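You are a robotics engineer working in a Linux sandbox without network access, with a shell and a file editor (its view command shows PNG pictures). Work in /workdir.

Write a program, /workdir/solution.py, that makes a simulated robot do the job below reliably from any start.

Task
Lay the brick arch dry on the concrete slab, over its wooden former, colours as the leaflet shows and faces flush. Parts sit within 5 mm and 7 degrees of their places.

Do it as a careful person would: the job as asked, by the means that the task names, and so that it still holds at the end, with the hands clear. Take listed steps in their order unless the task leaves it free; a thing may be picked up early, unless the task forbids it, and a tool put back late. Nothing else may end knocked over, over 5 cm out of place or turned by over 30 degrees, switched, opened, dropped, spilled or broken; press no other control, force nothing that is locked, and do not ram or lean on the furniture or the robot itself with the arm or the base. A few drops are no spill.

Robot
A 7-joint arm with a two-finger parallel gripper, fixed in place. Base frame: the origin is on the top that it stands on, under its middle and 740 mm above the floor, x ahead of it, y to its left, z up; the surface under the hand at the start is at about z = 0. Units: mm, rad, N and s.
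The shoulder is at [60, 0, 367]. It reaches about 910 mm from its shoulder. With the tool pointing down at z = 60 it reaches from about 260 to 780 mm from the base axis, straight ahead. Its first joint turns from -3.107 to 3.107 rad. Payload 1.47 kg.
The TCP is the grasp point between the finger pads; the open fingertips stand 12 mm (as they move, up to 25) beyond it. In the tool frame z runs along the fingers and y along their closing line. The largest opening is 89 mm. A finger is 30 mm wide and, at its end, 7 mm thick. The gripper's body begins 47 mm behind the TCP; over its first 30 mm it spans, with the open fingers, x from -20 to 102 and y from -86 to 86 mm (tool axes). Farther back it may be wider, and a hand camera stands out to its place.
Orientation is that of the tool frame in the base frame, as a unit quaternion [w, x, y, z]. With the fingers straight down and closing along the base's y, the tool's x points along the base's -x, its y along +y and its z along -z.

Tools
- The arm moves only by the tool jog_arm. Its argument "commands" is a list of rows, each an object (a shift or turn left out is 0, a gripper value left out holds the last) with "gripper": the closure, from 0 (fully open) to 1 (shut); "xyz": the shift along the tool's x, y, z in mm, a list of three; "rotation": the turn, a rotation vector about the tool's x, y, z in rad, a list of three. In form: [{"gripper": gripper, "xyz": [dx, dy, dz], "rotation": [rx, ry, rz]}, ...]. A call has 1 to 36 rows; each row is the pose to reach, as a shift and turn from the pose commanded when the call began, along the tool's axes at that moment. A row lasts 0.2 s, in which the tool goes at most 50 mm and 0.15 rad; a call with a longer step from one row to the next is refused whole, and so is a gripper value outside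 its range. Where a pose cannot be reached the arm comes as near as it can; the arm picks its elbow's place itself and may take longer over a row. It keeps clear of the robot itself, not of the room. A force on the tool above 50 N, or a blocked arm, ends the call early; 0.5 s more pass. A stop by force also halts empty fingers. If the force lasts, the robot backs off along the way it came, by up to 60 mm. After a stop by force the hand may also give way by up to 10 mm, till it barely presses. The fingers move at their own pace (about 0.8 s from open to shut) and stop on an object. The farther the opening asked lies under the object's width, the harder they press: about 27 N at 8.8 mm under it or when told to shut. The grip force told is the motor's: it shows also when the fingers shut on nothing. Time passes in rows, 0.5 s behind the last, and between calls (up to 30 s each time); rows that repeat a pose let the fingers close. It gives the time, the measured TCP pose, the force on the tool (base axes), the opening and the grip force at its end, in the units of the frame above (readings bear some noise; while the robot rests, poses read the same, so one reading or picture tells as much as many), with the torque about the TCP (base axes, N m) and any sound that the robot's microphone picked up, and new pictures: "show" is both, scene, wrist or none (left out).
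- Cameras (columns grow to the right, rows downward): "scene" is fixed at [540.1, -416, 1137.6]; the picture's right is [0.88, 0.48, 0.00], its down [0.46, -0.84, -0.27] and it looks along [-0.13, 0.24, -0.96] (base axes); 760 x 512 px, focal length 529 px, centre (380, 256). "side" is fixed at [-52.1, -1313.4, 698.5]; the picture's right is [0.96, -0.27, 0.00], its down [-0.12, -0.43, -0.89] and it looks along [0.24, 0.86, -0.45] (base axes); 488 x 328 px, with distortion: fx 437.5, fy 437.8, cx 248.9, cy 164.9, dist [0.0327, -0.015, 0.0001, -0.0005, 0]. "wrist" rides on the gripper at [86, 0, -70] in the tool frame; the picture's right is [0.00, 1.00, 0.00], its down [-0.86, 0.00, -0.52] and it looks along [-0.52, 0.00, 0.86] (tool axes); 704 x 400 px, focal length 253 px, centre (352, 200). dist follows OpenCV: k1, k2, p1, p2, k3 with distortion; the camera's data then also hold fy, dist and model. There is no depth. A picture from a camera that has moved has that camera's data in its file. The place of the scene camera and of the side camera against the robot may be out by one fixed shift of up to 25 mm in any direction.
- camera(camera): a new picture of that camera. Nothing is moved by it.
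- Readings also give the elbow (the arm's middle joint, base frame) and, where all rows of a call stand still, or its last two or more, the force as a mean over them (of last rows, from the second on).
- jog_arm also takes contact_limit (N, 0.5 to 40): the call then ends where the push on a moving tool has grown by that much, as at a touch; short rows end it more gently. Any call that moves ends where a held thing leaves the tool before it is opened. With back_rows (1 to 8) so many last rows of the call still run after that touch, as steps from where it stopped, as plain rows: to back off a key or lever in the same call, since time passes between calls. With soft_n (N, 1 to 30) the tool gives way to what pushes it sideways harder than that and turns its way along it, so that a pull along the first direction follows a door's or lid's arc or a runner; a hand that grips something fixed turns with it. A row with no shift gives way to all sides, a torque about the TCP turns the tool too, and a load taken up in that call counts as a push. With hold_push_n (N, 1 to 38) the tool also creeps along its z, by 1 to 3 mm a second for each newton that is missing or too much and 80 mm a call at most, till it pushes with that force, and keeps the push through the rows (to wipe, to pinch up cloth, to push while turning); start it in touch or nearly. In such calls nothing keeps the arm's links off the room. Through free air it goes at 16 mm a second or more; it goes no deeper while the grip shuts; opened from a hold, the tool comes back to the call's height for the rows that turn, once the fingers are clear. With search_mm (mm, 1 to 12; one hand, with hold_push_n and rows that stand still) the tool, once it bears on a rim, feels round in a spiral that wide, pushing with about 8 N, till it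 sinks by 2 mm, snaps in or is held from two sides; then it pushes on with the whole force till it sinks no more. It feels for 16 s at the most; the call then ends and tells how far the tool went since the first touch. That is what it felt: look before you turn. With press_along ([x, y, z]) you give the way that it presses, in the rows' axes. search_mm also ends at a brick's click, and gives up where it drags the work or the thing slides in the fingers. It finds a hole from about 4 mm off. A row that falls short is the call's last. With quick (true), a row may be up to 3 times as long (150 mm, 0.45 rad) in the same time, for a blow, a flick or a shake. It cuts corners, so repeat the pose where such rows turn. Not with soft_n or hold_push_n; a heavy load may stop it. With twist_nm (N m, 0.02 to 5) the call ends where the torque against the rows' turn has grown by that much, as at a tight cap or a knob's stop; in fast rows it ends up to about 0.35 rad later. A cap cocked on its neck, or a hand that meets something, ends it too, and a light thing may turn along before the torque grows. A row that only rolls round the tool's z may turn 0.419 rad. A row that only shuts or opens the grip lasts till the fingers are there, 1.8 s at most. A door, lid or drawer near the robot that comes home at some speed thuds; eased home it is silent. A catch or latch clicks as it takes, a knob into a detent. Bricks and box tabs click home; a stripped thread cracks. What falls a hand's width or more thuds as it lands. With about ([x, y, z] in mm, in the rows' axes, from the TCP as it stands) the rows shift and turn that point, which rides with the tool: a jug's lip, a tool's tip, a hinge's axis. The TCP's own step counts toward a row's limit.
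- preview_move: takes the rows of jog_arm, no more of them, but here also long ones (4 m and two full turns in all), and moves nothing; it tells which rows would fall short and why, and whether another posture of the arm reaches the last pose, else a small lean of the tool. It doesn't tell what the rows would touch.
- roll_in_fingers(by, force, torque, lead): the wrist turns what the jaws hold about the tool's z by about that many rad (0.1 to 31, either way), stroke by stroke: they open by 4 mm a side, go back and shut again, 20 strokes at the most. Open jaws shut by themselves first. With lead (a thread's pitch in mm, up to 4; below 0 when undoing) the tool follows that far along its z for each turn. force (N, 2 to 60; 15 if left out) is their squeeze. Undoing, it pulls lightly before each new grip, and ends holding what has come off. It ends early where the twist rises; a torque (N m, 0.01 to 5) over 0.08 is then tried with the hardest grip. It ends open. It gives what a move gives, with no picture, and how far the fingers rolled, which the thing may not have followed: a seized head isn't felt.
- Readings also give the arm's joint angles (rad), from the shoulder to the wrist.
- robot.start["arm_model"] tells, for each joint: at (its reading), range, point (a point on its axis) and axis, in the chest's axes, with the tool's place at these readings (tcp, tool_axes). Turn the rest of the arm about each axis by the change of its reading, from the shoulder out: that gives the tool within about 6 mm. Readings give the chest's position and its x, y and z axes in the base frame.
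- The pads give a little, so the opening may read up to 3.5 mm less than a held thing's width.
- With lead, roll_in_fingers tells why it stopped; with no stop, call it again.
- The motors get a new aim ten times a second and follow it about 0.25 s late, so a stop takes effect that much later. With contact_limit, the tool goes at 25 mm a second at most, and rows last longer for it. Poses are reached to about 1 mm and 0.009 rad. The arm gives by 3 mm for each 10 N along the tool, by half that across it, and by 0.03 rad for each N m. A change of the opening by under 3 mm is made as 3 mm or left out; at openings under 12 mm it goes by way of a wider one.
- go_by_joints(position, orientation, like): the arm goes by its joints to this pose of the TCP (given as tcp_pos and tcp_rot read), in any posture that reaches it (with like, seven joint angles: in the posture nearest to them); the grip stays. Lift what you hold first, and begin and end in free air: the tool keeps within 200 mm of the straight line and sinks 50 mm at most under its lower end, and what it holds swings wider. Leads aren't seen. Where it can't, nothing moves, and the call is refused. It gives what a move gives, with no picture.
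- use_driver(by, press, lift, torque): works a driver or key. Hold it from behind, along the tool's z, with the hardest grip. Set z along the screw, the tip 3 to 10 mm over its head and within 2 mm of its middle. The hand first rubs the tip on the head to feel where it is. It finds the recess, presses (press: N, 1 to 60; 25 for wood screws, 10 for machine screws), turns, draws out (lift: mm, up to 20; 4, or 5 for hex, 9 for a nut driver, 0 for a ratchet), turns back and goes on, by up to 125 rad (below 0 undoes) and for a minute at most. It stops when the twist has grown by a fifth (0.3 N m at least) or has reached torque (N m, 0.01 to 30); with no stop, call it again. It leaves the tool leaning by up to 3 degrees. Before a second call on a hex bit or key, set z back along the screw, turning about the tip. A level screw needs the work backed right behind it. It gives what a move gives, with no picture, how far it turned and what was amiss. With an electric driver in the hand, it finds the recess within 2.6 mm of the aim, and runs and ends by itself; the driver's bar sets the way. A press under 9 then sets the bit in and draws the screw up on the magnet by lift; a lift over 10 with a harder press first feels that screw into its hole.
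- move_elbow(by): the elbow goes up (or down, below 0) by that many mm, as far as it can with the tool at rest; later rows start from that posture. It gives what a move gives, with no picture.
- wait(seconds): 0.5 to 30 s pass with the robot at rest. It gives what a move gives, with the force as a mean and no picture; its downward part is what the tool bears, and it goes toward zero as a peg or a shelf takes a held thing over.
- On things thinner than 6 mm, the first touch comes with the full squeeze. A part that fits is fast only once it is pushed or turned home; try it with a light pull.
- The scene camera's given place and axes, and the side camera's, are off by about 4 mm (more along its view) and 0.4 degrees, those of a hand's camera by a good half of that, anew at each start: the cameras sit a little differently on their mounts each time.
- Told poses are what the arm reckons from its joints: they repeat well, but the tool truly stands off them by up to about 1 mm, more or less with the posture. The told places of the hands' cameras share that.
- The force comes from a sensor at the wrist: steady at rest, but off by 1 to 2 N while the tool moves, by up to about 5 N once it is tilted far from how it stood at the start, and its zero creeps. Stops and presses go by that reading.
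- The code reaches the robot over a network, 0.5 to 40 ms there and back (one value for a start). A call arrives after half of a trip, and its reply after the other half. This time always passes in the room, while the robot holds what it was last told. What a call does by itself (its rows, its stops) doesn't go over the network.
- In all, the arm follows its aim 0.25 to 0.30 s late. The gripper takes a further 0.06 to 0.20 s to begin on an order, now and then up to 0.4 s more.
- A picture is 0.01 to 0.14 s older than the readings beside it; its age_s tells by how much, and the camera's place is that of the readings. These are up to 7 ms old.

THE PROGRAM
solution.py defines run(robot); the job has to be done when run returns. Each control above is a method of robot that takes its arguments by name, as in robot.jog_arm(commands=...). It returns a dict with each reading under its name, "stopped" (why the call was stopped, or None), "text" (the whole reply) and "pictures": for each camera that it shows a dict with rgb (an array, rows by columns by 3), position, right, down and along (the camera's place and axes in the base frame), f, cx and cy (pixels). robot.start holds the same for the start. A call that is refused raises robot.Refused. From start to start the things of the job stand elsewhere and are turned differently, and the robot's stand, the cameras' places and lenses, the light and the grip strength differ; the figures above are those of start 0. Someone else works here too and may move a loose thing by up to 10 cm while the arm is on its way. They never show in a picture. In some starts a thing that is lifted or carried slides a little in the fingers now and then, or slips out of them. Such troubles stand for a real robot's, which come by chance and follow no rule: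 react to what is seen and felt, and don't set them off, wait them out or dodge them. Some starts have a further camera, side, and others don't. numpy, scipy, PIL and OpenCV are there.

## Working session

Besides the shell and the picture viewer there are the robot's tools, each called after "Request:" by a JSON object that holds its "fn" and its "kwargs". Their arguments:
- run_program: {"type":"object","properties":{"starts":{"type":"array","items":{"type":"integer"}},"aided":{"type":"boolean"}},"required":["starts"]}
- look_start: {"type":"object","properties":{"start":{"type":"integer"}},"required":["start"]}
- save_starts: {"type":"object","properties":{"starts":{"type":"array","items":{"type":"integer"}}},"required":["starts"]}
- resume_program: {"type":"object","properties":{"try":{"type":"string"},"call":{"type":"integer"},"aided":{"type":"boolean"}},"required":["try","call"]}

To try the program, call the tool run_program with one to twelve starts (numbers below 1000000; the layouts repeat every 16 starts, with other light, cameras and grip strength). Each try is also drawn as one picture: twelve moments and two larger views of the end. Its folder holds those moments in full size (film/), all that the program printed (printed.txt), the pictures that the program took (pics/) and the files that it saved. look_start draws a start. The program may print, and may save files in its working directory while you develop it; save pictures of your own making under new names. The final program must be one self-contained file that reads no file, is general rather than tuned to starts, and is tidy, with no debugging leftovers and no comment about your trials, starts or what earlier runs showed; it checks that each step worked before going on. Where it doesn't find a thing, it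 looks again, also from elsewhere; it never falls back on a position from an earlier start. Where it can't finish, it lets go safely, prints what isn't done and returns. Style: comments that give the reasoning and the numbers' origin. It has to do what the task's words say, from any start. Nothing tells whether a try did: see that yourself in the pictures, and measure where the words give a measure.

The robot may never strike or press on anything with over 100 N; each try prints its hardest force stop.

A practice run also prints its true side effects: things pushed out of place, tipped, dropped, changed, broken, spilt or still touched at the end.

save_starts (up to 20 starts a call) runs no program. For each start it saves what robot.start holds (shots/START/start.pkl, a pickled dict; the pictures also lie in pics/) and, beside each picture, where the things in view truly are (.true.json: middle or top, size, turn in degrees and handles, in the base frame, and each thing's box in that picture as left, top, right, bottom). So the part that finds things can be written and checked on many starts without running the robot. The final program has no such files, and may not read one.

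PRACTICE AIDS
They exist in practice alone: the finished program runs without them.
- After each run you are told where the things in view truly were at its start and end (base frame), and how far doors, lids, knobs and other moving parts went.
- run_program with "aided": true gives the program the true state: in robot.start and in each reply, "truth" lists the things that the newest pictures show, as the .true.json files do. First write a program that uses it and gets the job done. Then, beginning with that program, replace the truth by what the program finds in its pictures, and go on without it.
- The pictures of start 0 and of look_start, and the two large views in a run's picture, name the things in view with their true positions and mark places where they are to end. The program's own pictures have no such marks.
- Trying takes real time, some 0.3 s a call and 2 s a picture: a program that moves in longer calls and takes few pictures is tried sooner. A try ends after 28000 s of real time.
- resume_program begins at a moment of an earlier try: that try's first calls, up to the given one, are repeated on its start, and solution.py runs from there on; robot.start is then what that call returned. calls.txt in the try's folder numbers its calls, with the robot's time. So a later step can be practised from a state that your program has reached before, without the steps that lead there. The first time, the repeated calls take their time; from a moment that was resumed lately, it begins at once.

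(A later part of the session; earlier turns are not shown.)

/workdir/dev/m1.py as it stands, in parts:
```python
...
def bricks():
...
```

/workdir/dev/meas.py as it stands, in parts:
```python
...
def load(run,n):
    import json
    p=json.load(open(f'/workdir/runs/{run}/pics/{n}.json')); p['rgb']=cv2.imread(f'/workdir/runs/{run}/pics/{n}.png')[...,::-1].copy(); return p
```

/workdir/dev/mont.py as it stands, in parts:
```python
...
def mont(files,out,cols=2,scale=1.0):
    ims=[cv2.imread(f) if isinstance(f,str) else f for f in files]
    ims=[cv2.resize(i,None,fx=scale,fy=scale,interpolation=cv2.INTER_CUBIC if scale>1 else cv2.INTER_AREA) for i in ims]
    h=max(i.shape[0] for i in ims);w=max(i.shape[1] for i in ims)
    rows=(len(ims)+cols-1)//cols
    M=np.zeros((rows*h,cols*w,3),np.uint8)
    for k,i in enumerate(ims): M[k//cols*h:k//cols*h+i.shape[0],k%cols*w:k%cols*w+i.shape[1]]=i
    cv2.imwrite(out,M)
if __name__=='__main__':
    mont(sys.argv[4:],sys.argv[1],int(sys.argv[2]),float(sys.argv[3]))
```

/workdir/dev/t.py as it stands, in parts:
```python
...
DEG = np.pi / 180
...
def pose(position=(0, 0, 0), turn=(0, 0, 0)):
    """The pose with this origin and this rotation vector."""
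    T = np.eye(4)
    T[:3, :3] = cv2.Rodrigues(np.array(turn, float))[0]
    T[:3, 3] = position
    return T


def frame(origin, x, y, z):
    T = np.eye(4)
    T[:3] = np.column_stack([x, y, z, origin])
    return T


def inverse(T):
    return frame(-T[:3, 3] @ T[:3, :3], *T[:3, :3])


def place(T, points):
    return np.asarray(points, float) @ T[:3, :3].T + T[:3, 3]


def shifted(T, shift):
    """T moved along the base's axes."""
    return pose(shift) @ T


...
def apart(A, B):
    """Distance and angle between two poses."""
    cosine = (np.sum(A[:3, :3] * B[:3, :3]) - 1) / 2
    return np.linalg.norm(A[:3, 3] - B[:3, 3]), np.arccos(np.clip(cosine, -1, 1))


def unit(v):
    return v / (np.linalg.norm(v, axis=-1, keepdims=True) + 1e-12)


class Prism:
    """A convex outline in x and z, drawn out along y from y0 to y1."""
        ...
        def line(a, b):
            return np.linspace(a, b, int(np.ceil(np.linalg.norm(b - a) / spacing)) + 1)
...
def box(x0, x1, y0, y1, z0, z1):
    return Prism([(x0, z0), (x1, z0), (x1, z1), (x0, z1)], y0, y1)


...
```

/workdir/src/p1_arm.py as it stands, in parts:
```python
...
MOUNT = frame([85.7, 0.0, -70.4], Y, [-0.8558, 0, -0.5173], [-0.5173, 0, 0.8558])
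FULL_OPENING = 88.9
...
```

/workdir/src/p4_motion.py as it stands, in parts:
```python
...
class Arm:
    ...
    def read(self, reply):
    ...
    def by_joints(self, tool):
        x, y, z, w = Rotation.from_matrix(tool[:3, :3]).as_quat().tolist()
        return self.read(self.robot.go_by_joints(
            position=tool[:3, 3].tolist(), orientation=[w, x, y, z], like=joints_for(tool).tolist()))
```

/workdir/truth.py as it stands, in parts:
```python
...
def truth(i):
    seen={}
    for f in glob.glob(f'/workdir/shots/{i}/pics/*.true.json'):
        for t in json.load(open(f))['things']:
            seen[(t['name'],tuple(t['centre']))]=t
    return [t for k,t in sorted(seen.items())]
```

View /workdir/v/a.png

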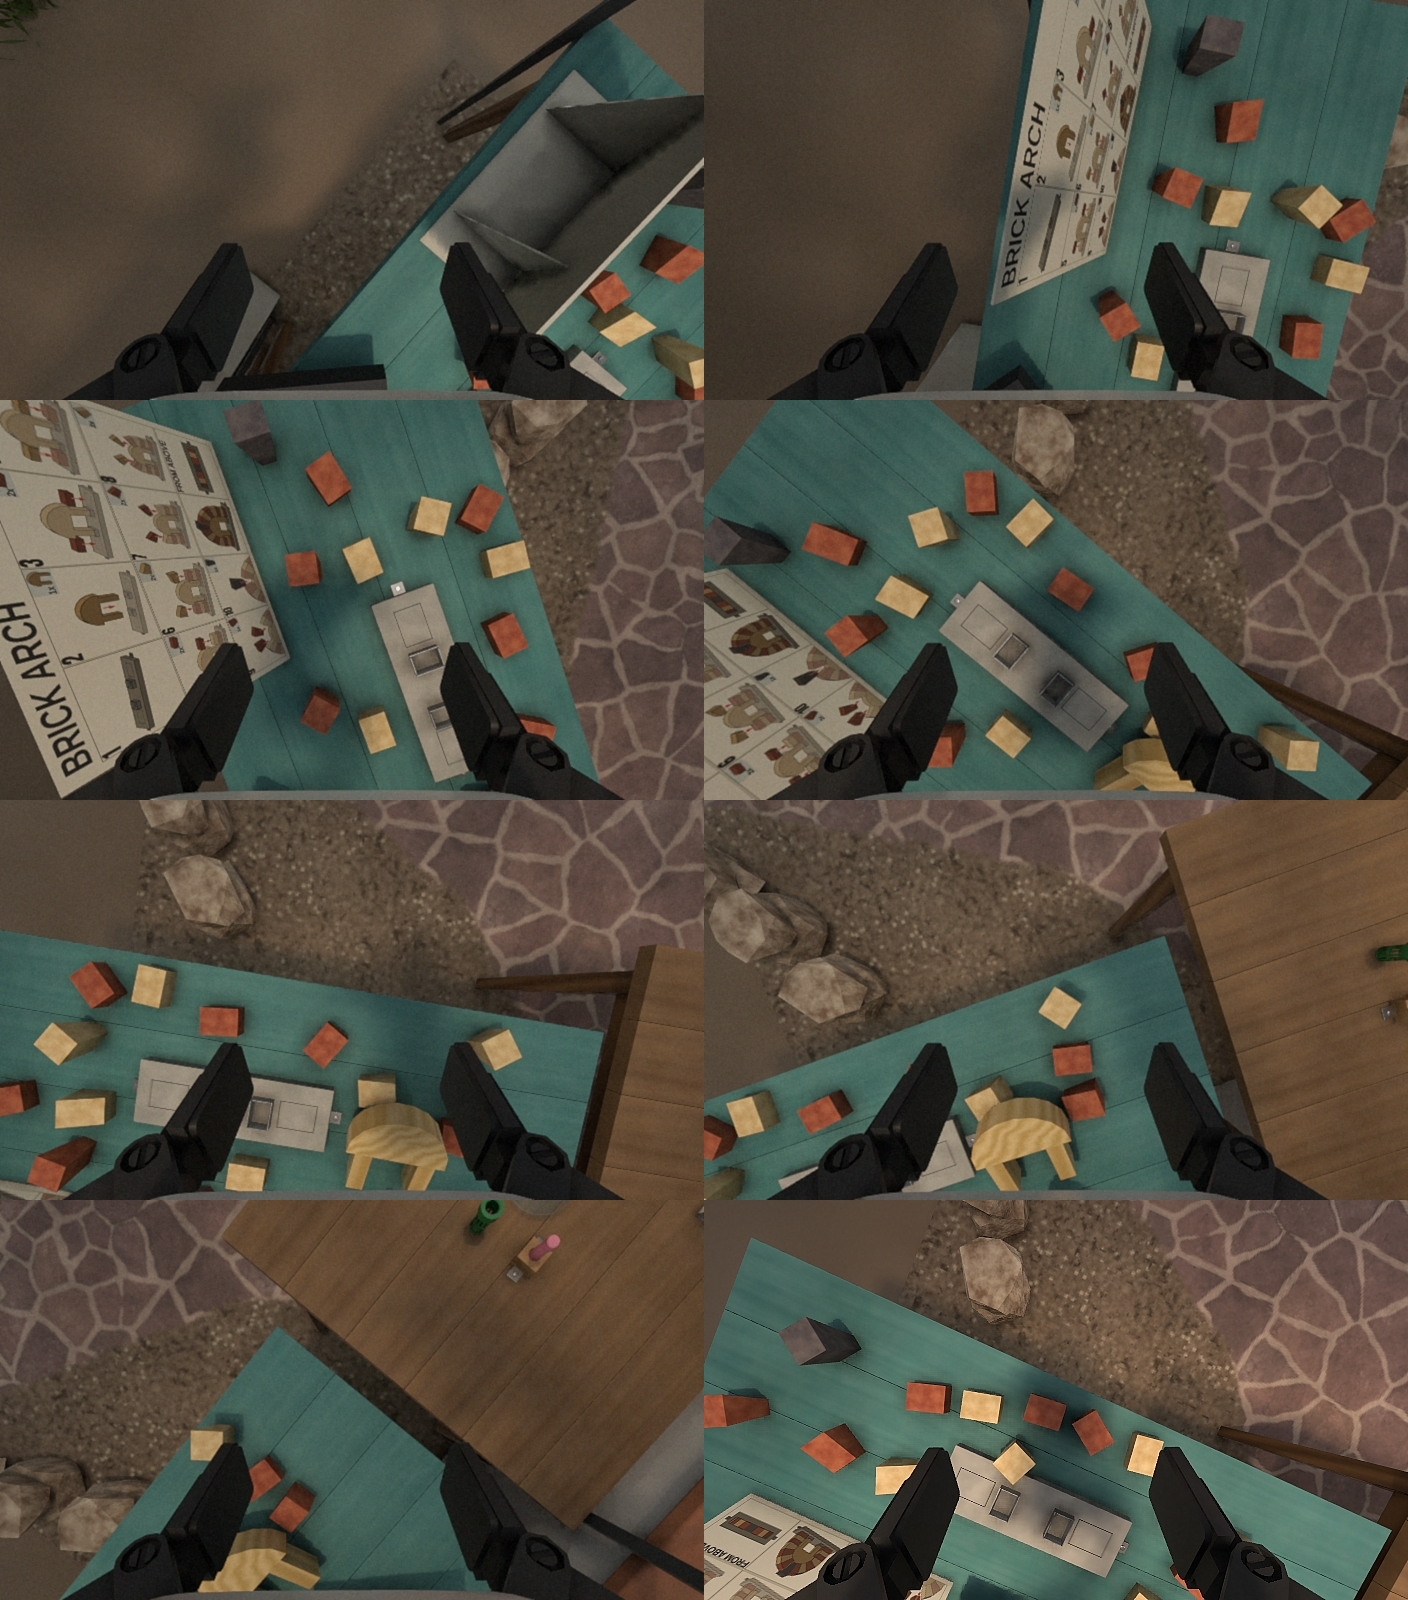

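```bash
cd /workdir
cat > src/p2_parts.py <<'E'


# ---------------------------------------------------------------------------------------------
# The parts and the arch
# ---------------------------------------------------------------------------------------------

TABLE, GREY, BEIGE, RED, UNSEEN = range(5)
COLOUR_NAMES = {GREY: "grey", BEIGE: "beige", RED: "red"}


class Kind:
    """A shape, with the ways it may rest and the half turns that leave it the same.

    The solids are what pictures are matched with; bulk only hides things and is in the way.
    """

    def __init__(self, name, solids, downs=(), half_turns=(Z,), bulk=(), lines=(), centre=None):
        self.name, self.solids, self.lines = name, solids, lines
        self.body = [*solids, *bulk]
        self.corners = np.vstack([s.corners for s in solids])
        self.centre = solids[0].middle if centre is None else np.array(centre, float)
        self.radius = np.linalg.norm(self.corners - self.centre, axis=1).max()
        self.symmetries = [np.eye(4)] + [pose(turn=axis * np.pi) for axis in half_turns]
        self.stances = [self.resting_on(unit(np.array(down, float))) for down in downs]

    def resting_on(self, down):
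        """The pose with that direction downward, on z = 0, with the centre over the origin."""
        axis = np.cross(down, -Z)
        T = pose(turn=(unit(axis) if axis.any() else Y) * np.arccos(-down[2]))
        return shifted(T, -np.r_[place(T, self.centre)[:2], place(T, self.corners)[:, 2].min()])


class Thing:
    def __init__(self, kind, colour, T):
        self.kind, self.colour, self.T = kind, colour, T

    def __str__(self):
        return self.kind.name if self.kind is FORMER else (
            f"{COLOUR_NAMES[self.colour]} {self.kind.name}")

    @property
    def centre(self):
        return place(self.T, self.kind.centre)

    def at(self, T):
        return Thing(self.kind, self.colour, T)

    def distance(self, points):
        local = place(inverse(self.T), points)
        return np.min([s.distance(local) for s in self.kind.body], 0)

    def hides(self, eye, points, grow):
        back = inverse(self.T)
        eye, points = place(back, eye), place(back, points)
        return np.any([s.hides(eye, points, grow) for s in self.kind.body], 0)

    def error_to(self, goal):
        """How far it is off the goal, in mm and rad, whichever way round it lies."""
        turn = min(apart(self.T @ S, goal)[1] for S in self.kind.symmetries)
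        return np.linalg.norm(self.centre - place(goal, self.kind.centre)), turn


# Sizes of the kit, measured in pictures. Nine wedges of 20 degrees make a half ring, 85 mm in
# radius to their inner faces, on two piers of three straight bricks.
HALF_WEDGE = 10 * DEG
INNER_RADIUS, WEDGE_LENGTH, KEY_LENGTH, COURSE, DEPTH = 85.0, 66.0, 84.0, 30.0, 50.0
SPRINGING = 3 * COURSE
PIER_MIDDLE = 120.3
SLAB_THICKNESS = 20.0


def wedge_kind(name, length):
    """A wedge: z runs from its narrow end to its wide one, y through the arch."""
    narrow, wide = np.tan(HALF_WEDGE) * (INNER_RADIUS + np.array([0, length])) - 0.1
    outline = [(side * x, z * length / 2) for side in (1, -1) for x, z in ((narrow, -1), (wide, 1))]
    flank = (np.cos(HALF_WEDGE), 0, -np.sin(HALF_WEDGE))
    return Kind(name, [Prism(outline, -DEPTH / 2, DEPTH / 2)], downs=[-Z, flank, Z, Y],
                centre=(0, 0, length / 6 * (wide - narrow) / (wide + narrow)))


def former_kind():
    """A half disc of nine facets on two legs; the origin is between the feet."""
    angles = 2 * HALF_WEDGE * np.arange(10)
    disc = Prism(np.c_[86.0 * np.cos(angles), SPRINGING + 86.0 * np.sin(angles)], -22, 22)
    legs = [box(x - 15, x + 15, -22, 22, 0, SPRINGING) for x in (-54, 54)]
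    # Standing; on a face; on a flank; fallen on something, with its crown or its feet raised.
    fallen = [(0, np.sin(a * DEG), -np.cos(a * DEG)) for a in (58, 73, 106)]
    return Kind("wooden former", [disc, *legs], downs=[-Z, Y, (1, 0, -0.1), *fallen],
                centre=(0, 0, 103))


def slab_kind():
    """The origin is the middle of the top, on which a line is drawn round each pier's place."""
    lines = []
    for side in (1, -1):
        c = [(side * (PIER_MIDDLE + x), y, 0) for x, y in
             ((-34.6, -25.5), (34.6, -25.5), (34.6, 25.5), (-34.6, 25.5))]
        lines += zip(c, c[1:] + c[:1])
    sockets = [box(x - 20, x + 20, -27, 27, 0, 17) for x in (-54, 54)]
    lugs = box(-204, 204, -13, 13, -SLAB_THICKNESS, -11)
    return Kind("slab", [box(-180, 180, -60, 60, -SLAB_THICKNESS, 0)], downs=[-Z],
                bulk=[*sockets, lugs], lines=np.array(lines))


def leaflet_kind():
    """A board of 420 by 300 mm that leans back by 30 degrees, toward +x, on a ribbed foot."""
    board = Prism([(0, 5.6), (152.7, 263.8), (155.3, 262.3), (2.6, 4.1)], -210, 210)
    foot = Prism([(0, 0), (150, 255), (195, 0)], -210, 210)
    kind = Kind("leaflet", [board], half_turns=(), bulk=[foot], centre=(30, 0, 50))
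    kind.stances = [pose([-30, 0, 0])]
    return kind


STRAIGHT = Kind("straight brick", [box(-34, 34, -DEPTH / 2, DEPTH / 2, -COURSE / 2, COURSE / 2)],
                downs=[-Z, Y, X], half_turns=(X, Y, Z))
WEDGE = wedge_kind("wedge brick", WEDGE_LENGTH)
KEYSTONE = wedge_kind("keystone", KEY_LENGTH)
FORMER, SLAB, LEAFLET = former_kind(), slab_kind(), leaflet_kind()
SORTS = {GREY: [KEYSTONE], BEIGE: [STRAIGHT, WEDGE], RED: [STRAIGHT, WEDGE]}

# The robot's own plate, its turntable, the arm's column and the camera mast.
STAND = Thing(Kind("stand", [box(-138, 138, -131, 216, 66, 101)], bulk=[
    box(-125, 125, -52, 52, 0, 66), box(-52, 52, -125, 125, 0, 66), box(-90, 90, -90, 90, 0, 66),
    box(-5, 125, -65, 65, 101, 112), box(8, 112, -52, 52, 112, 430),
    box(-130, -66, 128, 192, 101, 1200)]), GREY, np.eye(4))

# The leaflet's steps 3 to 9, two bricks each, from the slab upward.
COURSE_COLOURS = [RED, BEIGE, RED, BEIGE, RED, BEIGE, RED]
E
python3 - <<'E'
s=open('/workdir/src/p2_parts.py').read()
s+='''

def hand_at(tool, opening):
    """The gripper and its camera as a thing, from the told measures and the fingers' linkage.

    The fingers ride on links 55 mm long, so that their tips advance as they close.
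    """
    half = opening / 2
    out = fingertip(opening) - 12
    blade = [(half, 12 + out), (half + 7, 12 + out), (half + 15, out - 24), (half, out - 27)]
    link = [(half + 3, out - 28), (half + 15, out - 20), (half + 41, out - 42),
            (half + 41, out - 60), (48, -100), (14, -100), (14, -74)]
    solids = [Prism(np.array(outline) * [side, 1], -width, width)
              for outline, width in ((blade, 15), (link, 19)) for side in (1, -1)]
    solids += [box(-32, 32, -20, 20, -80, -47), box(-38, 38, -38, 38, -150, -80),
               box(-24, 24, -104, -66, -80, -54), box(-24, 24, -118, -38, -120, -80)]
    # Prisms are drawn out along y, so this frame's x is the closing line.
    return Thing(Kind("hand", solids), GREY, tool @ pose(turn=Z * np.pi / 2))


def fingertip(opening):
    """How far the fingertips stand beyond the TCP: 12 mm when open, 25 mm at most."""
    return np.sqrt(55.0 ** 2 - (35.5 - (FULL_OPENING - opening) / 2) ** 2) - 30.0
'''
open('/workdir/src/p2_parts.py','w').write(s)
E
cat > src/p3_vision.py <<'E'


# ---------------------------------------------------------------------------------------------
# Seeing
# ---------------------------------------------------------------------------------------------

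def hues(rgb):
    """Log ratios red / green and green / blue, which shade hardly changes, and the green."""
    smooth = cv2.GaussianBlur(rgb.astype(np.float32), (0, 0), 0.8)
    red, green, blue = np.moveaxis(np.log(smooth + 6), 2, 0)
    return red - green, green - blue, smooth[..., 1]


def table_hue(rgb):
    """The hues of the blue-green table, which serve as a white balance; None if little shows."""
    warm, yellow, green = hues(rgb)
    table = (warm < -0.08) & (yellow < 0.3) & (green > 30)
    return (np.median(warm[table]), np.median(yellow[table])) if table.mean() > 0.08 else None


class View:
    """One picture, with each pixel sorted by its colour."""

    def __init__(self, picture, balance, correction=np.eye(4), opening=None):
        self.rgb = picture["rgb"].astype(np.float32)
        self.told = frame(picture["position"], picture["right"], picture["down"], picture["along"])
        self.camera = self.told @ correction
        self.tool = self.told @ inverse(MOUNT)
        self.focal, self.middle = picture["f"], np.array([picture["cx"], picture["cy"]]) - 0.5
        self.size = np.array(self.rgb.shape[1::-1])
        # Against the table, red lies at (0.95, 0.25), beige and wood at (0.53, 0.28), and stone,
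        # concrete and metal at (0.45, 0). The borders are drawn about halfway between.
        warm, yellow, _ = hues(picture["rgb"])
        warm, yellow = warm - balance[0], yellow - balance[1]
        self.colours = np.select([(warm < 0.23) & (yellow < 0.2), warm > 0.74, yellow > 0.125],
                                 [TABLE, RED, BEIGE], GREY).astype(np.uint8)
        self.hand = []
        if opening is not None:
            self.size[1] -= 22      # the gripper's body may show along the lower edge
            self.colours[self.size[1]:] = UNSEEN
            self.hand = [Thing(Kind("fingers", hand_at(self.tool, opening).kind.solids[:4]), GREY,
                               hand_at(self.tool, opening).T)]

    @property
    def eye(self):
        return self.camera[:3, 3]

    def project(self, points):
        """Pixel positions and depths."""
        local = (points - self.eye) @ self.camera[:3, :3]
        depth = local[..., 2]
        return local[..., :2] * (self.focal / np.maximum(depth, 5))[..., None] + self.middle, depth

    def shows(self, points, margin=0):
        pixels, depth = self.project(points)
        return ((pixels >= margin) & (pixels <= self.size - 1 - margin)).all(-1) & (depth > 25)

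    def sample(self, image, points):
        """The image's values where the points appear; 0 outside the picture."""
        u, v = np.clip(np.rint(self.project(points)[0]), 0, self.size - 1).astype(int).T
        return image[v, u] * self.shows(points)

    def cover(self, corners, mask=None):
        """Add the patch that a convex set of corners covers to a mask."""
        mask = np.zeros(self.colours.shape, np.uint8) if mask is None else mask
        depth = self.project(corners)[1] - 15
        if (depth < 0).any() and (depth > 0).any():     # cut off what lies behind the lens
            a, b = corners[depth > 0, None], corners[depth < 0]
            share = depth[depth > 0, None] / (depth[depth > 0, None] - depth[depth < 0])
            corners = np.vstack([a[:, 0], (a + (b - a) * share[..., None]).reshape(-1, 3)])
        if (depth > 0).any():
            hull = cv2.convexHull(np.rint(self.project(corners)[0] * 8).astype(np.int32))
            cv2.fillConvexPoly(mask, hull, 1, shift=3)
        return mask

    def outline(self, things, grow=0):
        """The pixels that these things cover, grown by so many pixels."""
        mask = np.zeros(self.colours.shape, np.uint8)
        for thing in things:
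            for solid in thing.kind.body:
                self.cover(place(thing.T, solid.corners), mask)
        return cv2.dilate(mask, np.ones((2 * grow + 1,) * 2, np.uint8)) > 0

    def evidence(self, colours, known, table=None):
        """+1 for pixels of these colours, -1 for others, 0 for those that tell nothing."""
        weight = np.where(np.isin(self.colours, colours), 1.0, -1.0).astype(np.float32)
        weight[(self.colours == UNSEEN) | self.outline(self.hand, 7)] = 0
        weight[self.outline([t for t in known if t.kind is not SLAB], 3)] = 0
        if GREY in colours:
            weight[self.outline([t for t in known if t.kind is SLAB], 4)] = 0
        if table is not None:       # the ground beyond the table has the bricks' colours
            weight[self.cover(table) == 0] = 0
        return weight

    def edges(self, thing, others, reach):
        """Look for a thing's visible edges within about reach pixels of where they should be.

        For points along them: the point, the pixels it moves across the edge for each mm,
        the pixels by which the edge was found off, and the contrast there.
        """
        eye = place(inverse(thing.T), self.eye)
        ends = [*thing.kind.lines]
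        for solid in thing.kind.solids:
            a, b, f, g = solid.edges.T
            sight = unit(eye - (solid.corners[a] + solid.corners[b]) / 2)
            facing = np.sort([(sight * solid.normals[k]).sum(1) for k in (f, g)], 0)
            # An edge beside a face seen nearly edge-on could be mistaken for its neighbour.
            plain = (facing[0] > 0.12) | ((facing[0] <= 0) & (facing[1] > 0))
            ends += zip(solid.corners[a[plain]], solid.corners[b[plain]])
        points, tangents, drawn = [], [], []
        for k, (a, b) in enumerate(place(thing.T, ends)):
            length = np.linalg.norm(np.subtract(*self.project(np.array([a, b]))[0]))
            shares = np.linspace(0, 1, int(min(length, 900) / 3) + 1)[1:-1, None]
            points.append(a + (b - a) * shares)
            tangents += [unit(b - a)] * len(shares)
            drawn += [k < len(thing.kind.lines)] * len(shares)
        points = np.vstack(points)
        seen = self.shows(points, 5) & ~thing.hides(self.eye, points, -0.2)
        local = place(inverse(thing.T), points)
        seen &= sum(solid.distance(local) < 0.1 for solid in thing.kind.body) < 2
        for other in [*self.hand, *others]:
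            if seen.any() and other.T is not thing.T:
                seen[seen] = ~other.hides(self.eye, points[seen], 2 if other in self.hand else -1)
        if not seen.any():
            return np.zeros((0, 3)), np.zeros((0, 3)), np.zeros(0), np.zeros(0)
        points, tangents, drawn = points[seen], np.array(tangents)[seen], np.array(drawn)[seen]

        pixels, depth = self.project(points)
        along = unit(self.project(points + tangents)[0] - pixels)
        across = along[:, ::-1] * [1, -1]
        steps = np.arange(-np.ceil(3 * reach) - 2, np.ceil(3 * reach) + 2.1, 0.5)
        profile = 0
        for aside in (-1.2, 0, 1.2):
            at = ((pixels + aside * along)[:, None] + across[:, None] * steps[:, None])
            profile += cv2.remap(self.rgb, at.astype(np.float32), None, cv2.INTER_CUBIC,
                                 borderMode=cv2.BORDER_REPLICATE) / 3
        before, here, after, steps = profile[:, :-4], profile[:, 2:-2], profile[:, 4:], steps[2:-2]
        contrast = np.where(drawn[:, None], (before + after - 2 * here).sum(2).clip(0),
                            np.linalg.norm(after - before, axis=2))
        left, mid, right = contrast[:, :-2], contrast[:, 1:-1], contrast[:, 2:]
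        peaks = np.sqrt(mid) * ((mid > left) & (mid >= right))
        best = (peaks * np.exp(-0.5 * (steps[1:-1] / reach) ** 2)).argmax(1)
        left, mid, right = (c[np.arange(len(best)), best] for c in (left, mid, right))
        vertex = 0.5 * (left - right) / np.minimum(left + right - 2 * mid, -1e-6)
        offset = steps[1:-1][best] + 0.5 * np.clip(vertex, -1, 1)
        slope = np.c_[self.focal * across, -((pixels - self.middle) * across).sum(1)]
        return points, slope / depth[:, None] @ self.camera[:3, :3].T, offset, mid


def motion_rows(points, slope, axes):
    """How the edge points move across their edges with a shift and turn in the frame axes."""
    lever = np.cross(points - axes[:3, 3], slope)
    return np.c_[slope @ axes[:3, :3], lever @ axes[:3, :3]]


def solve(rows, offsets, contrast, reach, spread, so_far):
    """Least squares for a step, with stray and faint edges weighed down.

    spread is how far each unknown may be expected to go in all, so_far how far it has gone.
    """
    step = np.zeros(len(spread))
    trust = np.clip((contrast - 5) / 25, 0, 1)
    for width in (reach, reach / 2, reach / 3, reach / 3):
        weight = trust / (1 + ((offsets - rows @ step) / max(width, 0.4)) ** 2)
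        step = np.linalg.solve((rows.T * weight) @ rows + np.diag(spread ** -2.0),
                               (rows.T * weight) @ offsets - so_far * spread ** -2.0)
    return step


# How far a pose may be off (mm along, then rad about three axes): flat on the table, or anyhow.
ON_TABLE = np.array([20, 20, 0.2, 0.001, 0.001, 0.5])
ANYHOW = np.array([20, 20, 20, 0.3, 0.3, 0.3])


def fit_edges(thing, views, others, spread, axes=None, reaches=(3, 2, 1.5, 1, 1)):
    """The thing, moved till its edges lie on those in the pictures."""
    axes = pose(thing.centre) if axes is None else axes
    start, so_far = inverse(axes) @ thing.T, np.zeros(6)
    for reach in reaches:
        points, slope, offsets, contrast = map(
            np.concatenate, zip(*(view.edges(thing, others, reach) for view in views)))
        rows = motion_rows(points, slope, shifted(axes, axes[:3, :3] @ so_far[:3]))
        so_far = so_far + solve(rows, offsets, contrast, reach, spread, so_far)
        thing = thing.at(axes @ pose(so_far[:3], so_far[3:]) @ start)
    return thing


def edge_match(thing, views, others):
    """The share of a thing's visible edges that the pictures show within 1.2 pixels."""
    _, _, offsets, contrast = map(np.concatenate, zip(*(v.edges(thing, others, 2) for v in views)))
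    return ((abs(offsets) < 1.2) & (contrast > 9)).sum() / (len(offsets) + 5)


class Evidence:
    """How much of the right colour, less how much of a wrong one, a pose's outline holds.

    Sums along the picture's rows turn the sum over an outline into one along its rim.
    """

    def __init__(self, views, colours, known, table=None):
        self.views = views
        self.weights = [view.evidence(colours, known, table) for view in views]
        self.sums = [np.pad(np.cumsum(w, 1), ((1, 1), (1, 0))) for w in self.weights]

    def votes(self, points):
        return sum(view.sample(w, points) for view, w in zip(self.views, self.weights))

    def score(self, kind, poses, samples=4):
        """In square mm, summed over the views, for each of many poses."""
        turns, origins = poses[:, :3, :3], poses[:, :3, 3]
        centres = turns @ kind.centre + origins
        shares = ((np.arange(samples) + 0.5) / samples)[:, None]
        total = np.zeros(len(poses))
        for view, sums in zip(self.views, self.sums):
            inside = np.flatnonzero(view.shows(centres, -1.2 * kind.radius))
            R, t = turns[inside], origins[inside, None]
            scale = (view.project(centres[inside])[1] / view.focal) ** 2
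            for solid in kind.solids:
                a, b, f, g = solid.edges.T
                pixels = view.project(solid.corners @ R.transpose(0, 2, 1) + t)[0]
                front = (((view.eye - t) @ R)[:, 0] @ solid.normals.T > solid.offsets).astype(int)
                which, edge = np.nonzero(front[:, f] - front[:, g])
                start, end = pixels[which, a[edge]], pixels[which, b[edge]]
                at = np.rint(start[:, None] + (end - start)[:, None] * shares + [0.5, 1])
                u, v = np.clip(at, 0, np.array(sums.shape[::-1]) - 1).astype(int).T
                rim = (sums[v, u].mean(0) * (end - start)[:, 1]
                       * (front[which, g[edge]] - front[which, f[edge]]))
                total[inside] += np.bincount(which, rim, len(inside)) * scale
        return total

    def climb(self, thing, steps, axes=None, rounds=7):
        """The pose nearby with the best score; steps are the first strides for six freedoms."""
        axes = pose(thing.centre) if axes is None else axes
        moves = np.array(list(itertools.product(*[(0, -s, s) if s else (0,) for s in steps])))
        samples = int(thing.kind.radius / 12) + 5
        for _ in range(rounds):
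            nudges = np.tile(np.eye(4), (len(moves), 1, 1))
            nudges[:, :3, :3] = Rotation.from_rotvec(moves[:, 3:]).as_matrix()
            nudges[:, :3, 3] = moves[:, :3]
            poses = axes @ nudges @ inverse(axes) @ thing.T
            best = self.score(thing.kind, poses, samples).argmax()
            thing, axes = thing.at(poses[best]), axes @ nudges[best]
            moves = moves * (0.5 if best == 0 else 0.85)
        return thing

    def agreement(self, thing):
        """The share of telling pixels in its outline that have its colour, and their share."""
        bare = Thing(Kind("", thing.kind.solids), thing.colour, thing.T)
        inside = np.concatenate([w[view.outline([bare])] for view, w in zip(self.views, self.weights)])
        telling = np.count_nonzero(inside)
        return (inside > 0).sum() / max(telling, 1), telling / max(len(inside), 1), telling


def search(views, known, table, kinds, colour, floor, colours=None, most=12):
    """Find things of these kinds and this colour that are not among the known ones.

    Every stance is tried at every heading wherever the pictures have the colour to spare. At
    the best place each stance is fitted by its edges, and the best match is taken if it is good.
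    floor(points) gives the height of what a thing would rest on.
    """
    colours = colours or [colour]
    evidence = Evidence(views, colours, known, table)
    size = kinds[0].radius
    pitch = 8 if size < 80 else 15
    low, high = table.min(0), table.max(0)
    grid = np.array(list(itertools.product(*(np.arange(low[k], high[k], pitch) for k in (0, 1)), [0])))
    grid = grid[inside_table(table, grid) > 5]
    grid[:, 2] = floor(grid)
    headings = np.array([pose(turn=Z * a * DEG) for a in range(0, 360, 15 if size < 80 else 10)])
    trials = []
    for kind in kinds:
        for stance in kind.stances:
            spots = grid
            for aside in (0 * X, 9 * X, -9 * X, 9 * Y, -9 * Y):
                spots = spots[evidence.votes(spots + place(stance, kind.centre) + aside) > 0]
            if len(spots):
                poses = np.tile(headings @ stance, (len(spots), 1, 1))
                poses[:, :3, 3] += np.repeat(spots, len(headings), 0)
                centres = np.repeat(spots[:, :2], len(headings), 0)
                trials.append((kind, poses, centres, evidence.score(kind, poses, int(size / 25) + 2)))

    found = []
    for _ in range(2 * most + 4):
        tops = [scores.max() for *_, scores in trials]
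        if len(found) == most or max(tops, default=0) < 0.4 * size ** 2:
            break
        _, _, centres, scores = trials[np.argmax(tops)]
        spot = centres[scores.argmax()]
        guesses = []
        for kind, poses, centres, scores in trials:
            near = (np.linalg.norm(centres - spot, axis=1) < 0.7 * size) & (scores > 0.6 * max(tops))
            for _ in range(2):      # the best heading, and the best one that is not the same
                if near.any():
                    best = poses[np.flatnonzero(near)[scores[near].argmax()]]
                    guesses.append(Thing(kind, colour, best))
                    for S in kind.symmetries:
                        near &= (poses[:, :3, :3] * (best @ S)[:3, :3]).sum((1, 2)) < 2.4
        thing = best_guess(guesses, evidence, known + found)
        if thing is not None:
            found.append(thing)
            evidence = Evidence(views, colours, known + found, table)
        for kind, poses, centres, scores in trials:
            gap = np.linalg.norm(centres - (spot if thing is None else thing.centre[:2]), axis=1)
            scores[gap < 0.8 * size] = 0
            again = (gap < 3 * size) & (scores > 0)
            if thing is not None and again.any():
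                scores[again] = evidence.score(kind, poses[again])
    return found


def best_guess(guesses, evidence, known):
    """Fit each guess, resting flat at first and then, if none will do, lying anyhow."""
    size = guesses[0].kind.radius
    views = [v for v in evidence.views if v.shows(guesses[0].centre, -size / 2)]
    if not views:
        return None
    best = (0, 0, None)
    for spread, steps in ((ON_TABLE, [4, 4, 0, 0, 0, 4 / size]), (ANYHOW, [4] * 3 + [5 / size] * 3)):
        guesses = [evidence.climb(guess, steps) for guess in guesses]
        scores = np.array([evidence.score(g.kind, g.T[None], 12)[0] for g in guesses])
        guesses = [guesses[k] for k in np.argsort(-scores)[:5] if scores[k] > 0.8 * scores.max()]
        for guess in guesses:
            fitted = fit_edges(guess, views, known, spread)
            match = edge_match(fitted, views, known)
            merit = match * evidence.score(fitted.kind, fitted.T[None], 12)[0]
            if merit > 1.1 * best[0] or (merit > best[0] and spread is ON_TABLE):
                best = (merit, match, fitted)
        if best[1] > 0.7 or len(views) < 2 or not guesses:
            break
    _, match, thing = best
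    if DEBUG: print('guess',thing and (thing.kind.name,thing.colour,thing.centre.round(),thing.T[2,:3].round(2)),round(match,2),thing and np.round(evidence.agreement(thing),2),spread is ANYHOW)
    return thing if match > 0.55 and evidence.agreement(thing)[0] > 0.8 else None


def table_outline(views):
    """The corners of the rectangle round all that the pictures show of the table's top."""
    axis = np.arange(-1200, 1200, 6.0)
    grid = np.array(np.meshgrid(axis, axis, [0.0])).reshape(3, -1).T
    seen = sum(view.sample((view.colours == TABLE) & ~view.outline(view.hand, 7), grid)
               for view in views).reshape(len(axis), -1) > 0
    solid = cv2.morphologyEx(seen.astype(np.uint8), cv2.MORPH_OPEN, np.ones((7, 7), np.uint8))
    _, labels, stats, _ = cv2.connectedComponentsWithStats(solid)
    areas = np.r_[0, stats[1:, cv2.CC_STAT_AREA]]
    top = grid[(areas > 0.15 * areas.max())[labels].ravel()]
    return np.c_[cv2.boxPoints(cv2.minAreaRect(top[:, :2].astype(np.float32))), np.zeros(4)]


def inside_table(table, points):
    """How far the points lie within the table's edges."""
    sides = unit(np.roll(table, -1, 0) - table)
    reach = (np.asarray(points) - table.mean(0)) @ sides.T
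    return (((table - table.mean(0)) @ sides.T).max(0) - reach).min(-1)
E
cat > dev/vt.py <<'E'
import sys,glob,json,pickle,time
for f in ('p0_head','p1_arm','p2_parts','p3_vision'): exec(open(f'/workdir/src/{f}.py').read())
sys.path.insert(0,'/workdir'); from truth import truth
np.set_printoptions(precision=2,suppress=True,linewidth=150)
DEBUG=False
def load(f):
    p=json.load(open(f[:-4]+'.json')); p['rgb']=cv2.imread(f)[...,::-1].copy(); return p
def draw(view,things,scale=2):
    im=cv2.resize(view.rgb[...,::-1].astype(np.uint8),None,fx=scale,fy=scale,interpolation=cv2.INTER_CUBIC)
    for t in things:
        P=view.edges(t,things,1)[0]
        for u in view.project(P)[0]: cv2.circle(im,tuple(int(round(v)) for v in (u+.5)*scale-.5),1 if scale>1 else 0,(0,255,255),-1)
    for c in cv2.findContours(view.outline(view.hand).astype(np.uint8),cv2.RETR_LIST,cv2.CHAIN_APPROX_SIMPLE)[0]: cv2.polylines(im,[c*scale],True,(255,0,255))
    return im
def compare(things,start):
    used=set();out=[]
    for t in truth(start%16):
        c=np.array(t['centre'])
        mid=lambda th: place(th.T,(th.kind.corners.max(0)+th.kind.corners.min(0))/2)
        th=min(things,key=lambda th:np.linalg.norm(mid(th)-c)); d=np.linalg.norm(mid(th)-c)
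        tilt=np.degrees(np.arccos(np.clip(th.T[2,2],-1,1))); tilt=min(tilt,180-tilt) if th.kind is STRAIGHT else tilt
        yaw=np.degrees(np.arctan2(th.T[1,1],th.T[0,1]))-90 if t['tilt']!=70 else np.degrees(np.arctan2(th.T[1,0],th.T[0,0]))
        dy=(yaw-t['yaw']+90)%180-90
        if d<25: used.add(id(th))
        if d>5 or str(th)!=t['name'] or abs(tilt-t['tilt'])>4 or abs(dy)>4: out.append((t['name'],t['centre'],str(th),round(d,1),round(tilt),round(dy)))
    out+=[('extra',str(th),th.centre.round()) for th in things if id(th) not in used and th.kind in(STRAIGHT,WEDGE,KEYSTONE,FORMER)]
    return out
if __name__=='__main__':
  DEBUG=len(sys.argv)>2
  for run in sorted(glob.glob('/workdir/runs/'+sys.argv[1])):
    t0=time.time()
    pics=[load(f) for f in sorted(glob.glob(run+'/pics/*wrist.png'))[:11]]
    bal=np.median([h for h in (table_hue(p['rgb']) for p in pics) if h],0)
    views=[View(p,bal,opening=88.9) for p in pics]
    table=table_outline(views); known=[STAND]; fl=lambda p:0*p[:,0]
    known+=search(views,known,table,[LEAFLET],GREY,fl,[GREY,BEIGE,RED],1)
    known+=search(views,known,table,[SLAB],GREY,fl,None,1)
    known+=search(views,known,table,[FORMER],BEIGE,fl,None,1)
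    for c in (RED,BEIGE,GREY): known+=search(views,known,table,SORTS[c],c,fl)
    print(run,len(known),round(time.time()-t0,1),compare(known,int(run.split('start')[1])))
    from mont import mont
    mont([draw(v,known,1) for v in views[2:8]],'/workdir/v/a.png',2)
E
python3 dev/vt.py 005_start4 d
```

```text
guess ('leaflet', 1, array([610., 225.,  33.]), array([-0.04, -0.  ,  1.  ])) 0.27 [     0.23      0.8  213718.  ] True
guess ('leaflet', 1, array([355., 300.,  50.]), array([ 0., -0.,  1.])) 0.24 [     0.36      0.66 131004.  ] True
guess ('leaflet', 1, array([714.,  10.,  50.]), array([-0.,  0.,  1.])) 0.3 [     0.26      0.54 109090.  ] True
guess ('leaflet', 1, array([712., 465.,  50.]), array([ 0., -0.,  1.])) 0.24 [    0.22     0.83 85345.  ] True
guess ('leaflet', 1, array([ 181., -398.,   47.]), array([-0.04, -0.01,  1.  ])) 0.27 [    0.13     0.33 45434.  ] True
guess ('slab', 1, array([613.,  84.,  10.]), array([-0.,  0.,  1.])) 0.26 [    0.11     0.83 68806.  ] True
guess ('slab', 1, array([861., 130.,  -6.]), array([-0.1 , -0.05,  0.99])) 0.26 [    0.05     0.76 44952.  ] True
guess ('slab', 1, array([716., 421.,   4.]), array([-0.01, -0.03,  1.  ])) 0.24 [    0.17     0.95 59080.  ] True
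guess ('slab', 1, array([245., -77.,  -7.]), array([-0.06, -0.02,  1.  ])) 0.29 [    0.1      0.73 36570.  ] True
guess ('slab', 1, array([471., -24.,  14.]), array([ 0.01, -0.07,  1.  ])) 0.25 [    0.33     0.61 52721.  ] True
guess ('slab', 1, array([360., 257.,  23.]), array([-0.01, -0.05,  1.  ])) 0.26 [    0.15     0.68 51555.  ] True
guess ('wooden former', 2, array([567., 481.,  41.]), array([ 0.  , -0.96, -0.28])) 0.27 [    0.07     0.99 42060.  ] True
guess ('wooden former', 2, array([700., 104.,  41.]), array([-0.  , -0.96, -0.28])) 0.2 [    0.12     0.83 40349.  ] True
guess ('wooden former', 2, array([625., 249.,  22.]), array([-0., -1., -0.])) 0.26 [    0.12     0.9  42164.  ] True
guess ('wooden former', 2, array([639.,  22.,   2.]), array([ 0.08, -0.99, -0.09])) 0.28 [    0.07     0.8  36071.  ] True
guess ('wooden former', 2, array([358.,  53.,  22.]), array([ 0., -1.,  0.])) 0.26 [    0.08     0.67 28638.  ] True
guess ('wooden former', 2, array([ 226., -485.,   15.]), array([-0.06, -1.  ,  0.06])) 0.31 [    0.07     0.54 14750.  ] True
guess ('wedge brick', 3, array([749., 353.,  21.]), array([-0.98,  0.  ,  0.17])) 0.19 [   0.17    1.   8609.  ] True
guess ('straight brick', 3, array([ 593., -144.,   21.]), array([-0.36, -0.92, -0.13])) 0.23 [   0.03    0.67 6378.  ] True
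guess ('wedge brick', 3, array([ 156., -404.,   10.]), array([-0.75,  0.4 ,  0.52])) 0.26 [   0.11    0.53 2790.  ] True
guess ('wedge brick', 3, array([635., -25.,  26.]), array([-0.89, -0.43,  0.15])) 0.24 [    0.01     0.92 10043.  ] True
guess ('straight brick', 3, array([ 222., -307.,   21.]), array([0.18, 0.01, 0.98])) 0.33 [   0.06    0.42 2398.  ] True
guess ('wedge brick', 3, array([347., 131.,  39.]), array([-0.96,  0.09,  0.25])) 0.26 [   0.11    0.65 7391.  ] True
guess ('straight brick', 3, array([ 199., -248.,   32.]), array([ 0.13, -0.08,  0.99])) 0.41 [   0.02    0.75 4452.  ] True
guess ('wedge brick', 3, array([479., 355.,  37.]), array([-0.97, -0.13, -0.2 ])) 0.31 [   0.03    0.89 9490.  ] True
guess ('wedge brick', 3, array([591., 248.,  42.]), array([-0.99, -0.14, -0.06])) 0.3 [    0.02     0.92 10946.  ] True
guess ('wedge brick', 3, array([281., 123.,  20.]), array([-0.08, -0.99, -0.13])) 0.24 [   0.07    0.74 4807.  ] True
guess ('wedge brick', 3, array([797., 101.,  36.]), array([0., 0., 1.])) 0.25 [   0.15    0.83 7957.  ] True
guess ('straight brick', 3, array([ 229., -407.,   11.]), array([-0.11, -0.93,  0.34])) 0.38 [   0.11    0.26 1255.  ] True
guess ('wedge brick', 3, array([698.,  20.,   4.]), array([-0.92,  0.24, -0.3 ])) 0.28 [   0.      0.88 9262.  ] True
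guess ('straight brick', 3, array([ 458., -146.,   -0.]), array([-0.19,  0.05,  0.98])) 0.27 [   0.03    0.5  4840.  ] True
guess ('wedge brick', 3, array([ 130., -363.,   20.]), array([ 0.37, -0.93, -0.02])) 0.28 [   0.15    0.61 2882.  ] True
guess ('wedge brick', 3, array([629., 287.,  23.]), array([ 0.42,  0.07, -0.91])) 0.23 [    0.06     1.   11140.  ] True
guess ('wedge brick', 3, array([ 486., -228.,    8.]), array([-0.97,  0.21, -0.1 ])) 0.12 [   0.05    0.54 5799.  ] True
guess ('wedge brick', 3, array([648., 406.,   5.]), array([-0.94,  0.3 , -0.15])) 0.23 [   0.    1. 9659.] True
guess ('wedge brick', 2, array([589., 516.,  38.]), array([ 0.28,  0.11, -0.95])) 0.38 [    0.07     1.   10020.  ] True
guess ('wedge brick', 2, array([ 342., -171.,   11.]), array([-0.86, -0.47,  0.21])) 0.39 [   0.06    0.56 5161.  ] True
guess ('wedge brick', 2, array([ 335., -284.,   16.]), array([ 0.04, -0.95, -0.3 ])) 0.16 [   0.05    0.38 2411.  ] True
guess ('wedge brick', 2, array([340.,   1.,  30.]), array([-0.31,  0.17,  0.93])) 0.29 [   0.07    0.81 8214.  ] True
guess ('wedge brick', 2, array([657., 249.,  42.]), array([ 0.4 , -0.13,  0.91])) 0.2 [    0.03     1.   11905.  ] True
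guess ('wedge brick', 2, array([260., 100.,  33.]), array([ 0.06, -0.99, -0.08])) 0.19 [   0.02    0.68 3920.  ] True
guess ('wedge brick', 2, array([584., 153.,  22.]), array([-0.58, -0.81,  0.04])) 0.3 [   0.05    0.76 7834.  ] True
guess ('wedge brick', 2, array([612., 297.,  49.]), array([-0.31,  0.33, -0.89])) 0.24 [    0.04     0.99 11847.  ] True
guess ('straight brick', 2, array([332., 125.,   5.]), array([ 0.18, -0.19,  0.96])) 0.28 [   0.08    0.67 6067.  ] True
guess ('wedge brick', 2, array([674., 215.,  40.]), array([0.07, 0.3 , 0.95])) 0.26 [    0.1     1.  11142. ] True
guess ('wedge brick', 2, array([372.,  25.,  18.]), array([-0.97, -0.25,  0.08])) 0.35 [   0.03    0.67 7297.  ] True
guess ('wedge brick', 2, array([727.,  81.,  23.]), array([ 0.19, -0.43,  0.88])) 0.32 [   0.08    0.77 8539.  ] True
guess ('wedge brick', 2, array([226., -85.,  25.]), array([ 0., -1.,  0.])) 0.24 [   0.32    0.47 2284.  ] True
guess ('wedge brick', 2, array([729.,  53.,  47.]), array([0.56, 0.31, 0.76])) 0.3 [   0.04    0.77 8963.  ] True
guess ('wedge brick', 2, array([ 299., -127.,   26.]), array([-0.02, -0.21, -0.98])) 0.35 [   0.15    0.76 5433.  ] True
guess ('wedge brick', 2, array([ 313., -402.,   25.]), array([ 0.08, -0.99, -0.08])) 0.17 [   0.05    0.45 2774.  ] True
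guess ('wedge brick', 2, array([ 225., -391.,   14.]), array([-0.95, -0.04,  0.31])) 0.3 [   0.05    0.25 1442.  ] True
guess ('wedge brick', 2, array([ 219., -493.,   23.]), array([ 0.05, -0.99,  0.16])) 0.19 [   0.11    0.66 4264.  ] True
guess ('wedge brick', 2, array([639., -33.,   9.]), array([ 0.39, -0.91,  0.15])) 0.19 [   0.05    0.94 9654.  ] True
guess ('wedge brick', 2, array([  77., -185.,   10.]), array([-0.37, -0.29, -0.88])) 0.19 [   0.09    0.62 2470.  ] True
guess ('straight brick', 2, array([755.,  19.,  33.]), array([-0.23, -0.86,  0.45])) 0.34 [   0.06    0.69 6869.  ] True
guess ('wedge brick', 2, array([263., -91.,  21.]), array([-0.91,  0.41,  0.06])) 0.23 [   0.18    0.73 4401.  ] True
guess ('wedge brick', 2, array([763., 111.,  43.]), array([ 0.27, -0.94, -0.19])) 0.27 [   0.06    0.92 9797.  ] True
guess ('wedge brick', 2, array([ 168., -302.,   16.]), array([-1.  ,  0.01, -0.08])) 0.36 [   0.08    0.6  3408.  ] True
guess ('keystone', 1, array([631., 106.,  30.]), array([-0.92,  0.37, -0.1 ])) 0.21 [    0.01     0.74 11257.  ] True
guess ('keystone', 1, array([666., 412.,   6.]), array([ 0.18, -0.98,  0.07])) 0.23 [    0.13     1.   12177.  ] True
guess ('keystone', 1, array([251., -97.,  16.]), array([ 0.23, -0.97,  0.11])) 0.25 [   0.07    0.69 4878.  ] True
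guess ('keystone', 1, array([362., 247.,  34.]), array([-0.26, -0.97,  0.01])) 0.21 [   0.02    0.61 7636.  ] True
guess ('keystone', 1, array([ 291., -165.,   38.]), array([-0.04, -0.32, -0.95])) 0.34 [   0.1     0.69 5463.  ] True
guess ('keystone', 1, array([ 378., -179.,   29.]), array([-0.03, -1.  , -0.01])) 0.29 [   0.16    0.46 5671.  ] True
guess ('keystone', 1, array([593., 180.,  31.]), array([-0.96, -0.28,  0.08])) 0.28 [    0.01     0.79 10997.  ] True
guess ('keystone', 1, array([547., 203.,  17.]), array([-1.  , -0.05,  0.05])) 0.28 [   0.03    0.69 8786.  ] True
guess ('keystone', 1, array([273., 263.,  26.]), array([ 0.25, -0.96,  0.07])) 0.22 [   0.05    0.48 3800.  ] True
guess ('keystone', 1, array([580., 401.,  57.]), array([0.43, 0.31, 0.85])) 0.21 [    0.18     0.92 12605.  ] True
guess ('keystone', 1, array([475., -78.,  27.]), array([-0.98, -0.06,  0.18])) 0.25 [   0.2     0.42 6035.  ] True
guess ('keystone', 1, array([704., 574.,  39.]), array([-0.98,  0.11,  0.15])) 0.19 [   0.41    0.89 6696.  ] True
guess ('keystone', 1, array([775., 479.,  37.]), array([-0.19, -0.97,  0.14])) 0.29 [   0.2     0.87 7340.  ] True
guess ('keystone', 1, array([ 451., -123.,   46.]), array([ 0.22, -0.29, -0.93])) 0.25 [   0.04    0.59 7794.  ] True
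guess ('keystone', 1, array([545., 713.,  38.]), array([ 0.27, -0.94, -0.21])) 0.35 [   0.42    0.73 7178.  ] True
/workdir/runs/005_start4 1 51.5 [('beige straight brick', [312.0, 64.0, 15.0], 'grey stand', np.float64(320.2), 0, -45), ('beige straight brick', [697.0, -11.0, 15.0], 'grey stand', np.float64(702.4), 0, 49), ('beige wedge brick', [260.0, -446.0, 33.0], 'grey stand', np.float64(555.7), 0, 8), ('beige wedge brick', [304.0, -231.0, 20.0], 'grey stand', np.float64(413.8), 0, -57), ('beige wedge brick', [587.0, 222.0, 20.0], 'grey stand', np.float64(617.1), 0, -50), ('beige wedge brick', [695.0, 150.0, 33.0], 'grey stand', np.float64(705.1), 0, -12), ('grey keystone', [696.0, 468.0, 42.0], 'grey stand', np.float64(816.8), 0, 47), ('red straight brick', [196.0, -366.0, 15.0], 'grey stand', np.float64(458.2), 0, -32), ('red straight brick', [430.0, -204.0, 15.0], 'grey stand', np.float64(500.4), 0, 77), ('red straight brick', [575.0, -74.0, 15.0], 'grey stand', np.float64(590.7), 0, -51), ('red straight brick', [758.0, 70.0, 15.0], 'grey stand', np.float64(761.6), 0, 2), ('red wedge brick', [143.0, -305.0, 20.0], 'grey stand', np.float64(381.1), 0, -48), ('red wedge brick', [318.0, 177.0, 33.0], 'grey stand', np.float64(348.9), 0, 4), ('red wedge brick', [529.0, 306.0, 33.0], 'grey stand', np.float64(593.1), 0, -32), ('red wedge brick', [688.0, 334.0, 20.0], 'grey stand', np.float64(749.9), 0, -60), ('wooden former', [211.0, -198.0, 50.0], 'grey stand', np.float64(321.7), 0, -43)]
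```

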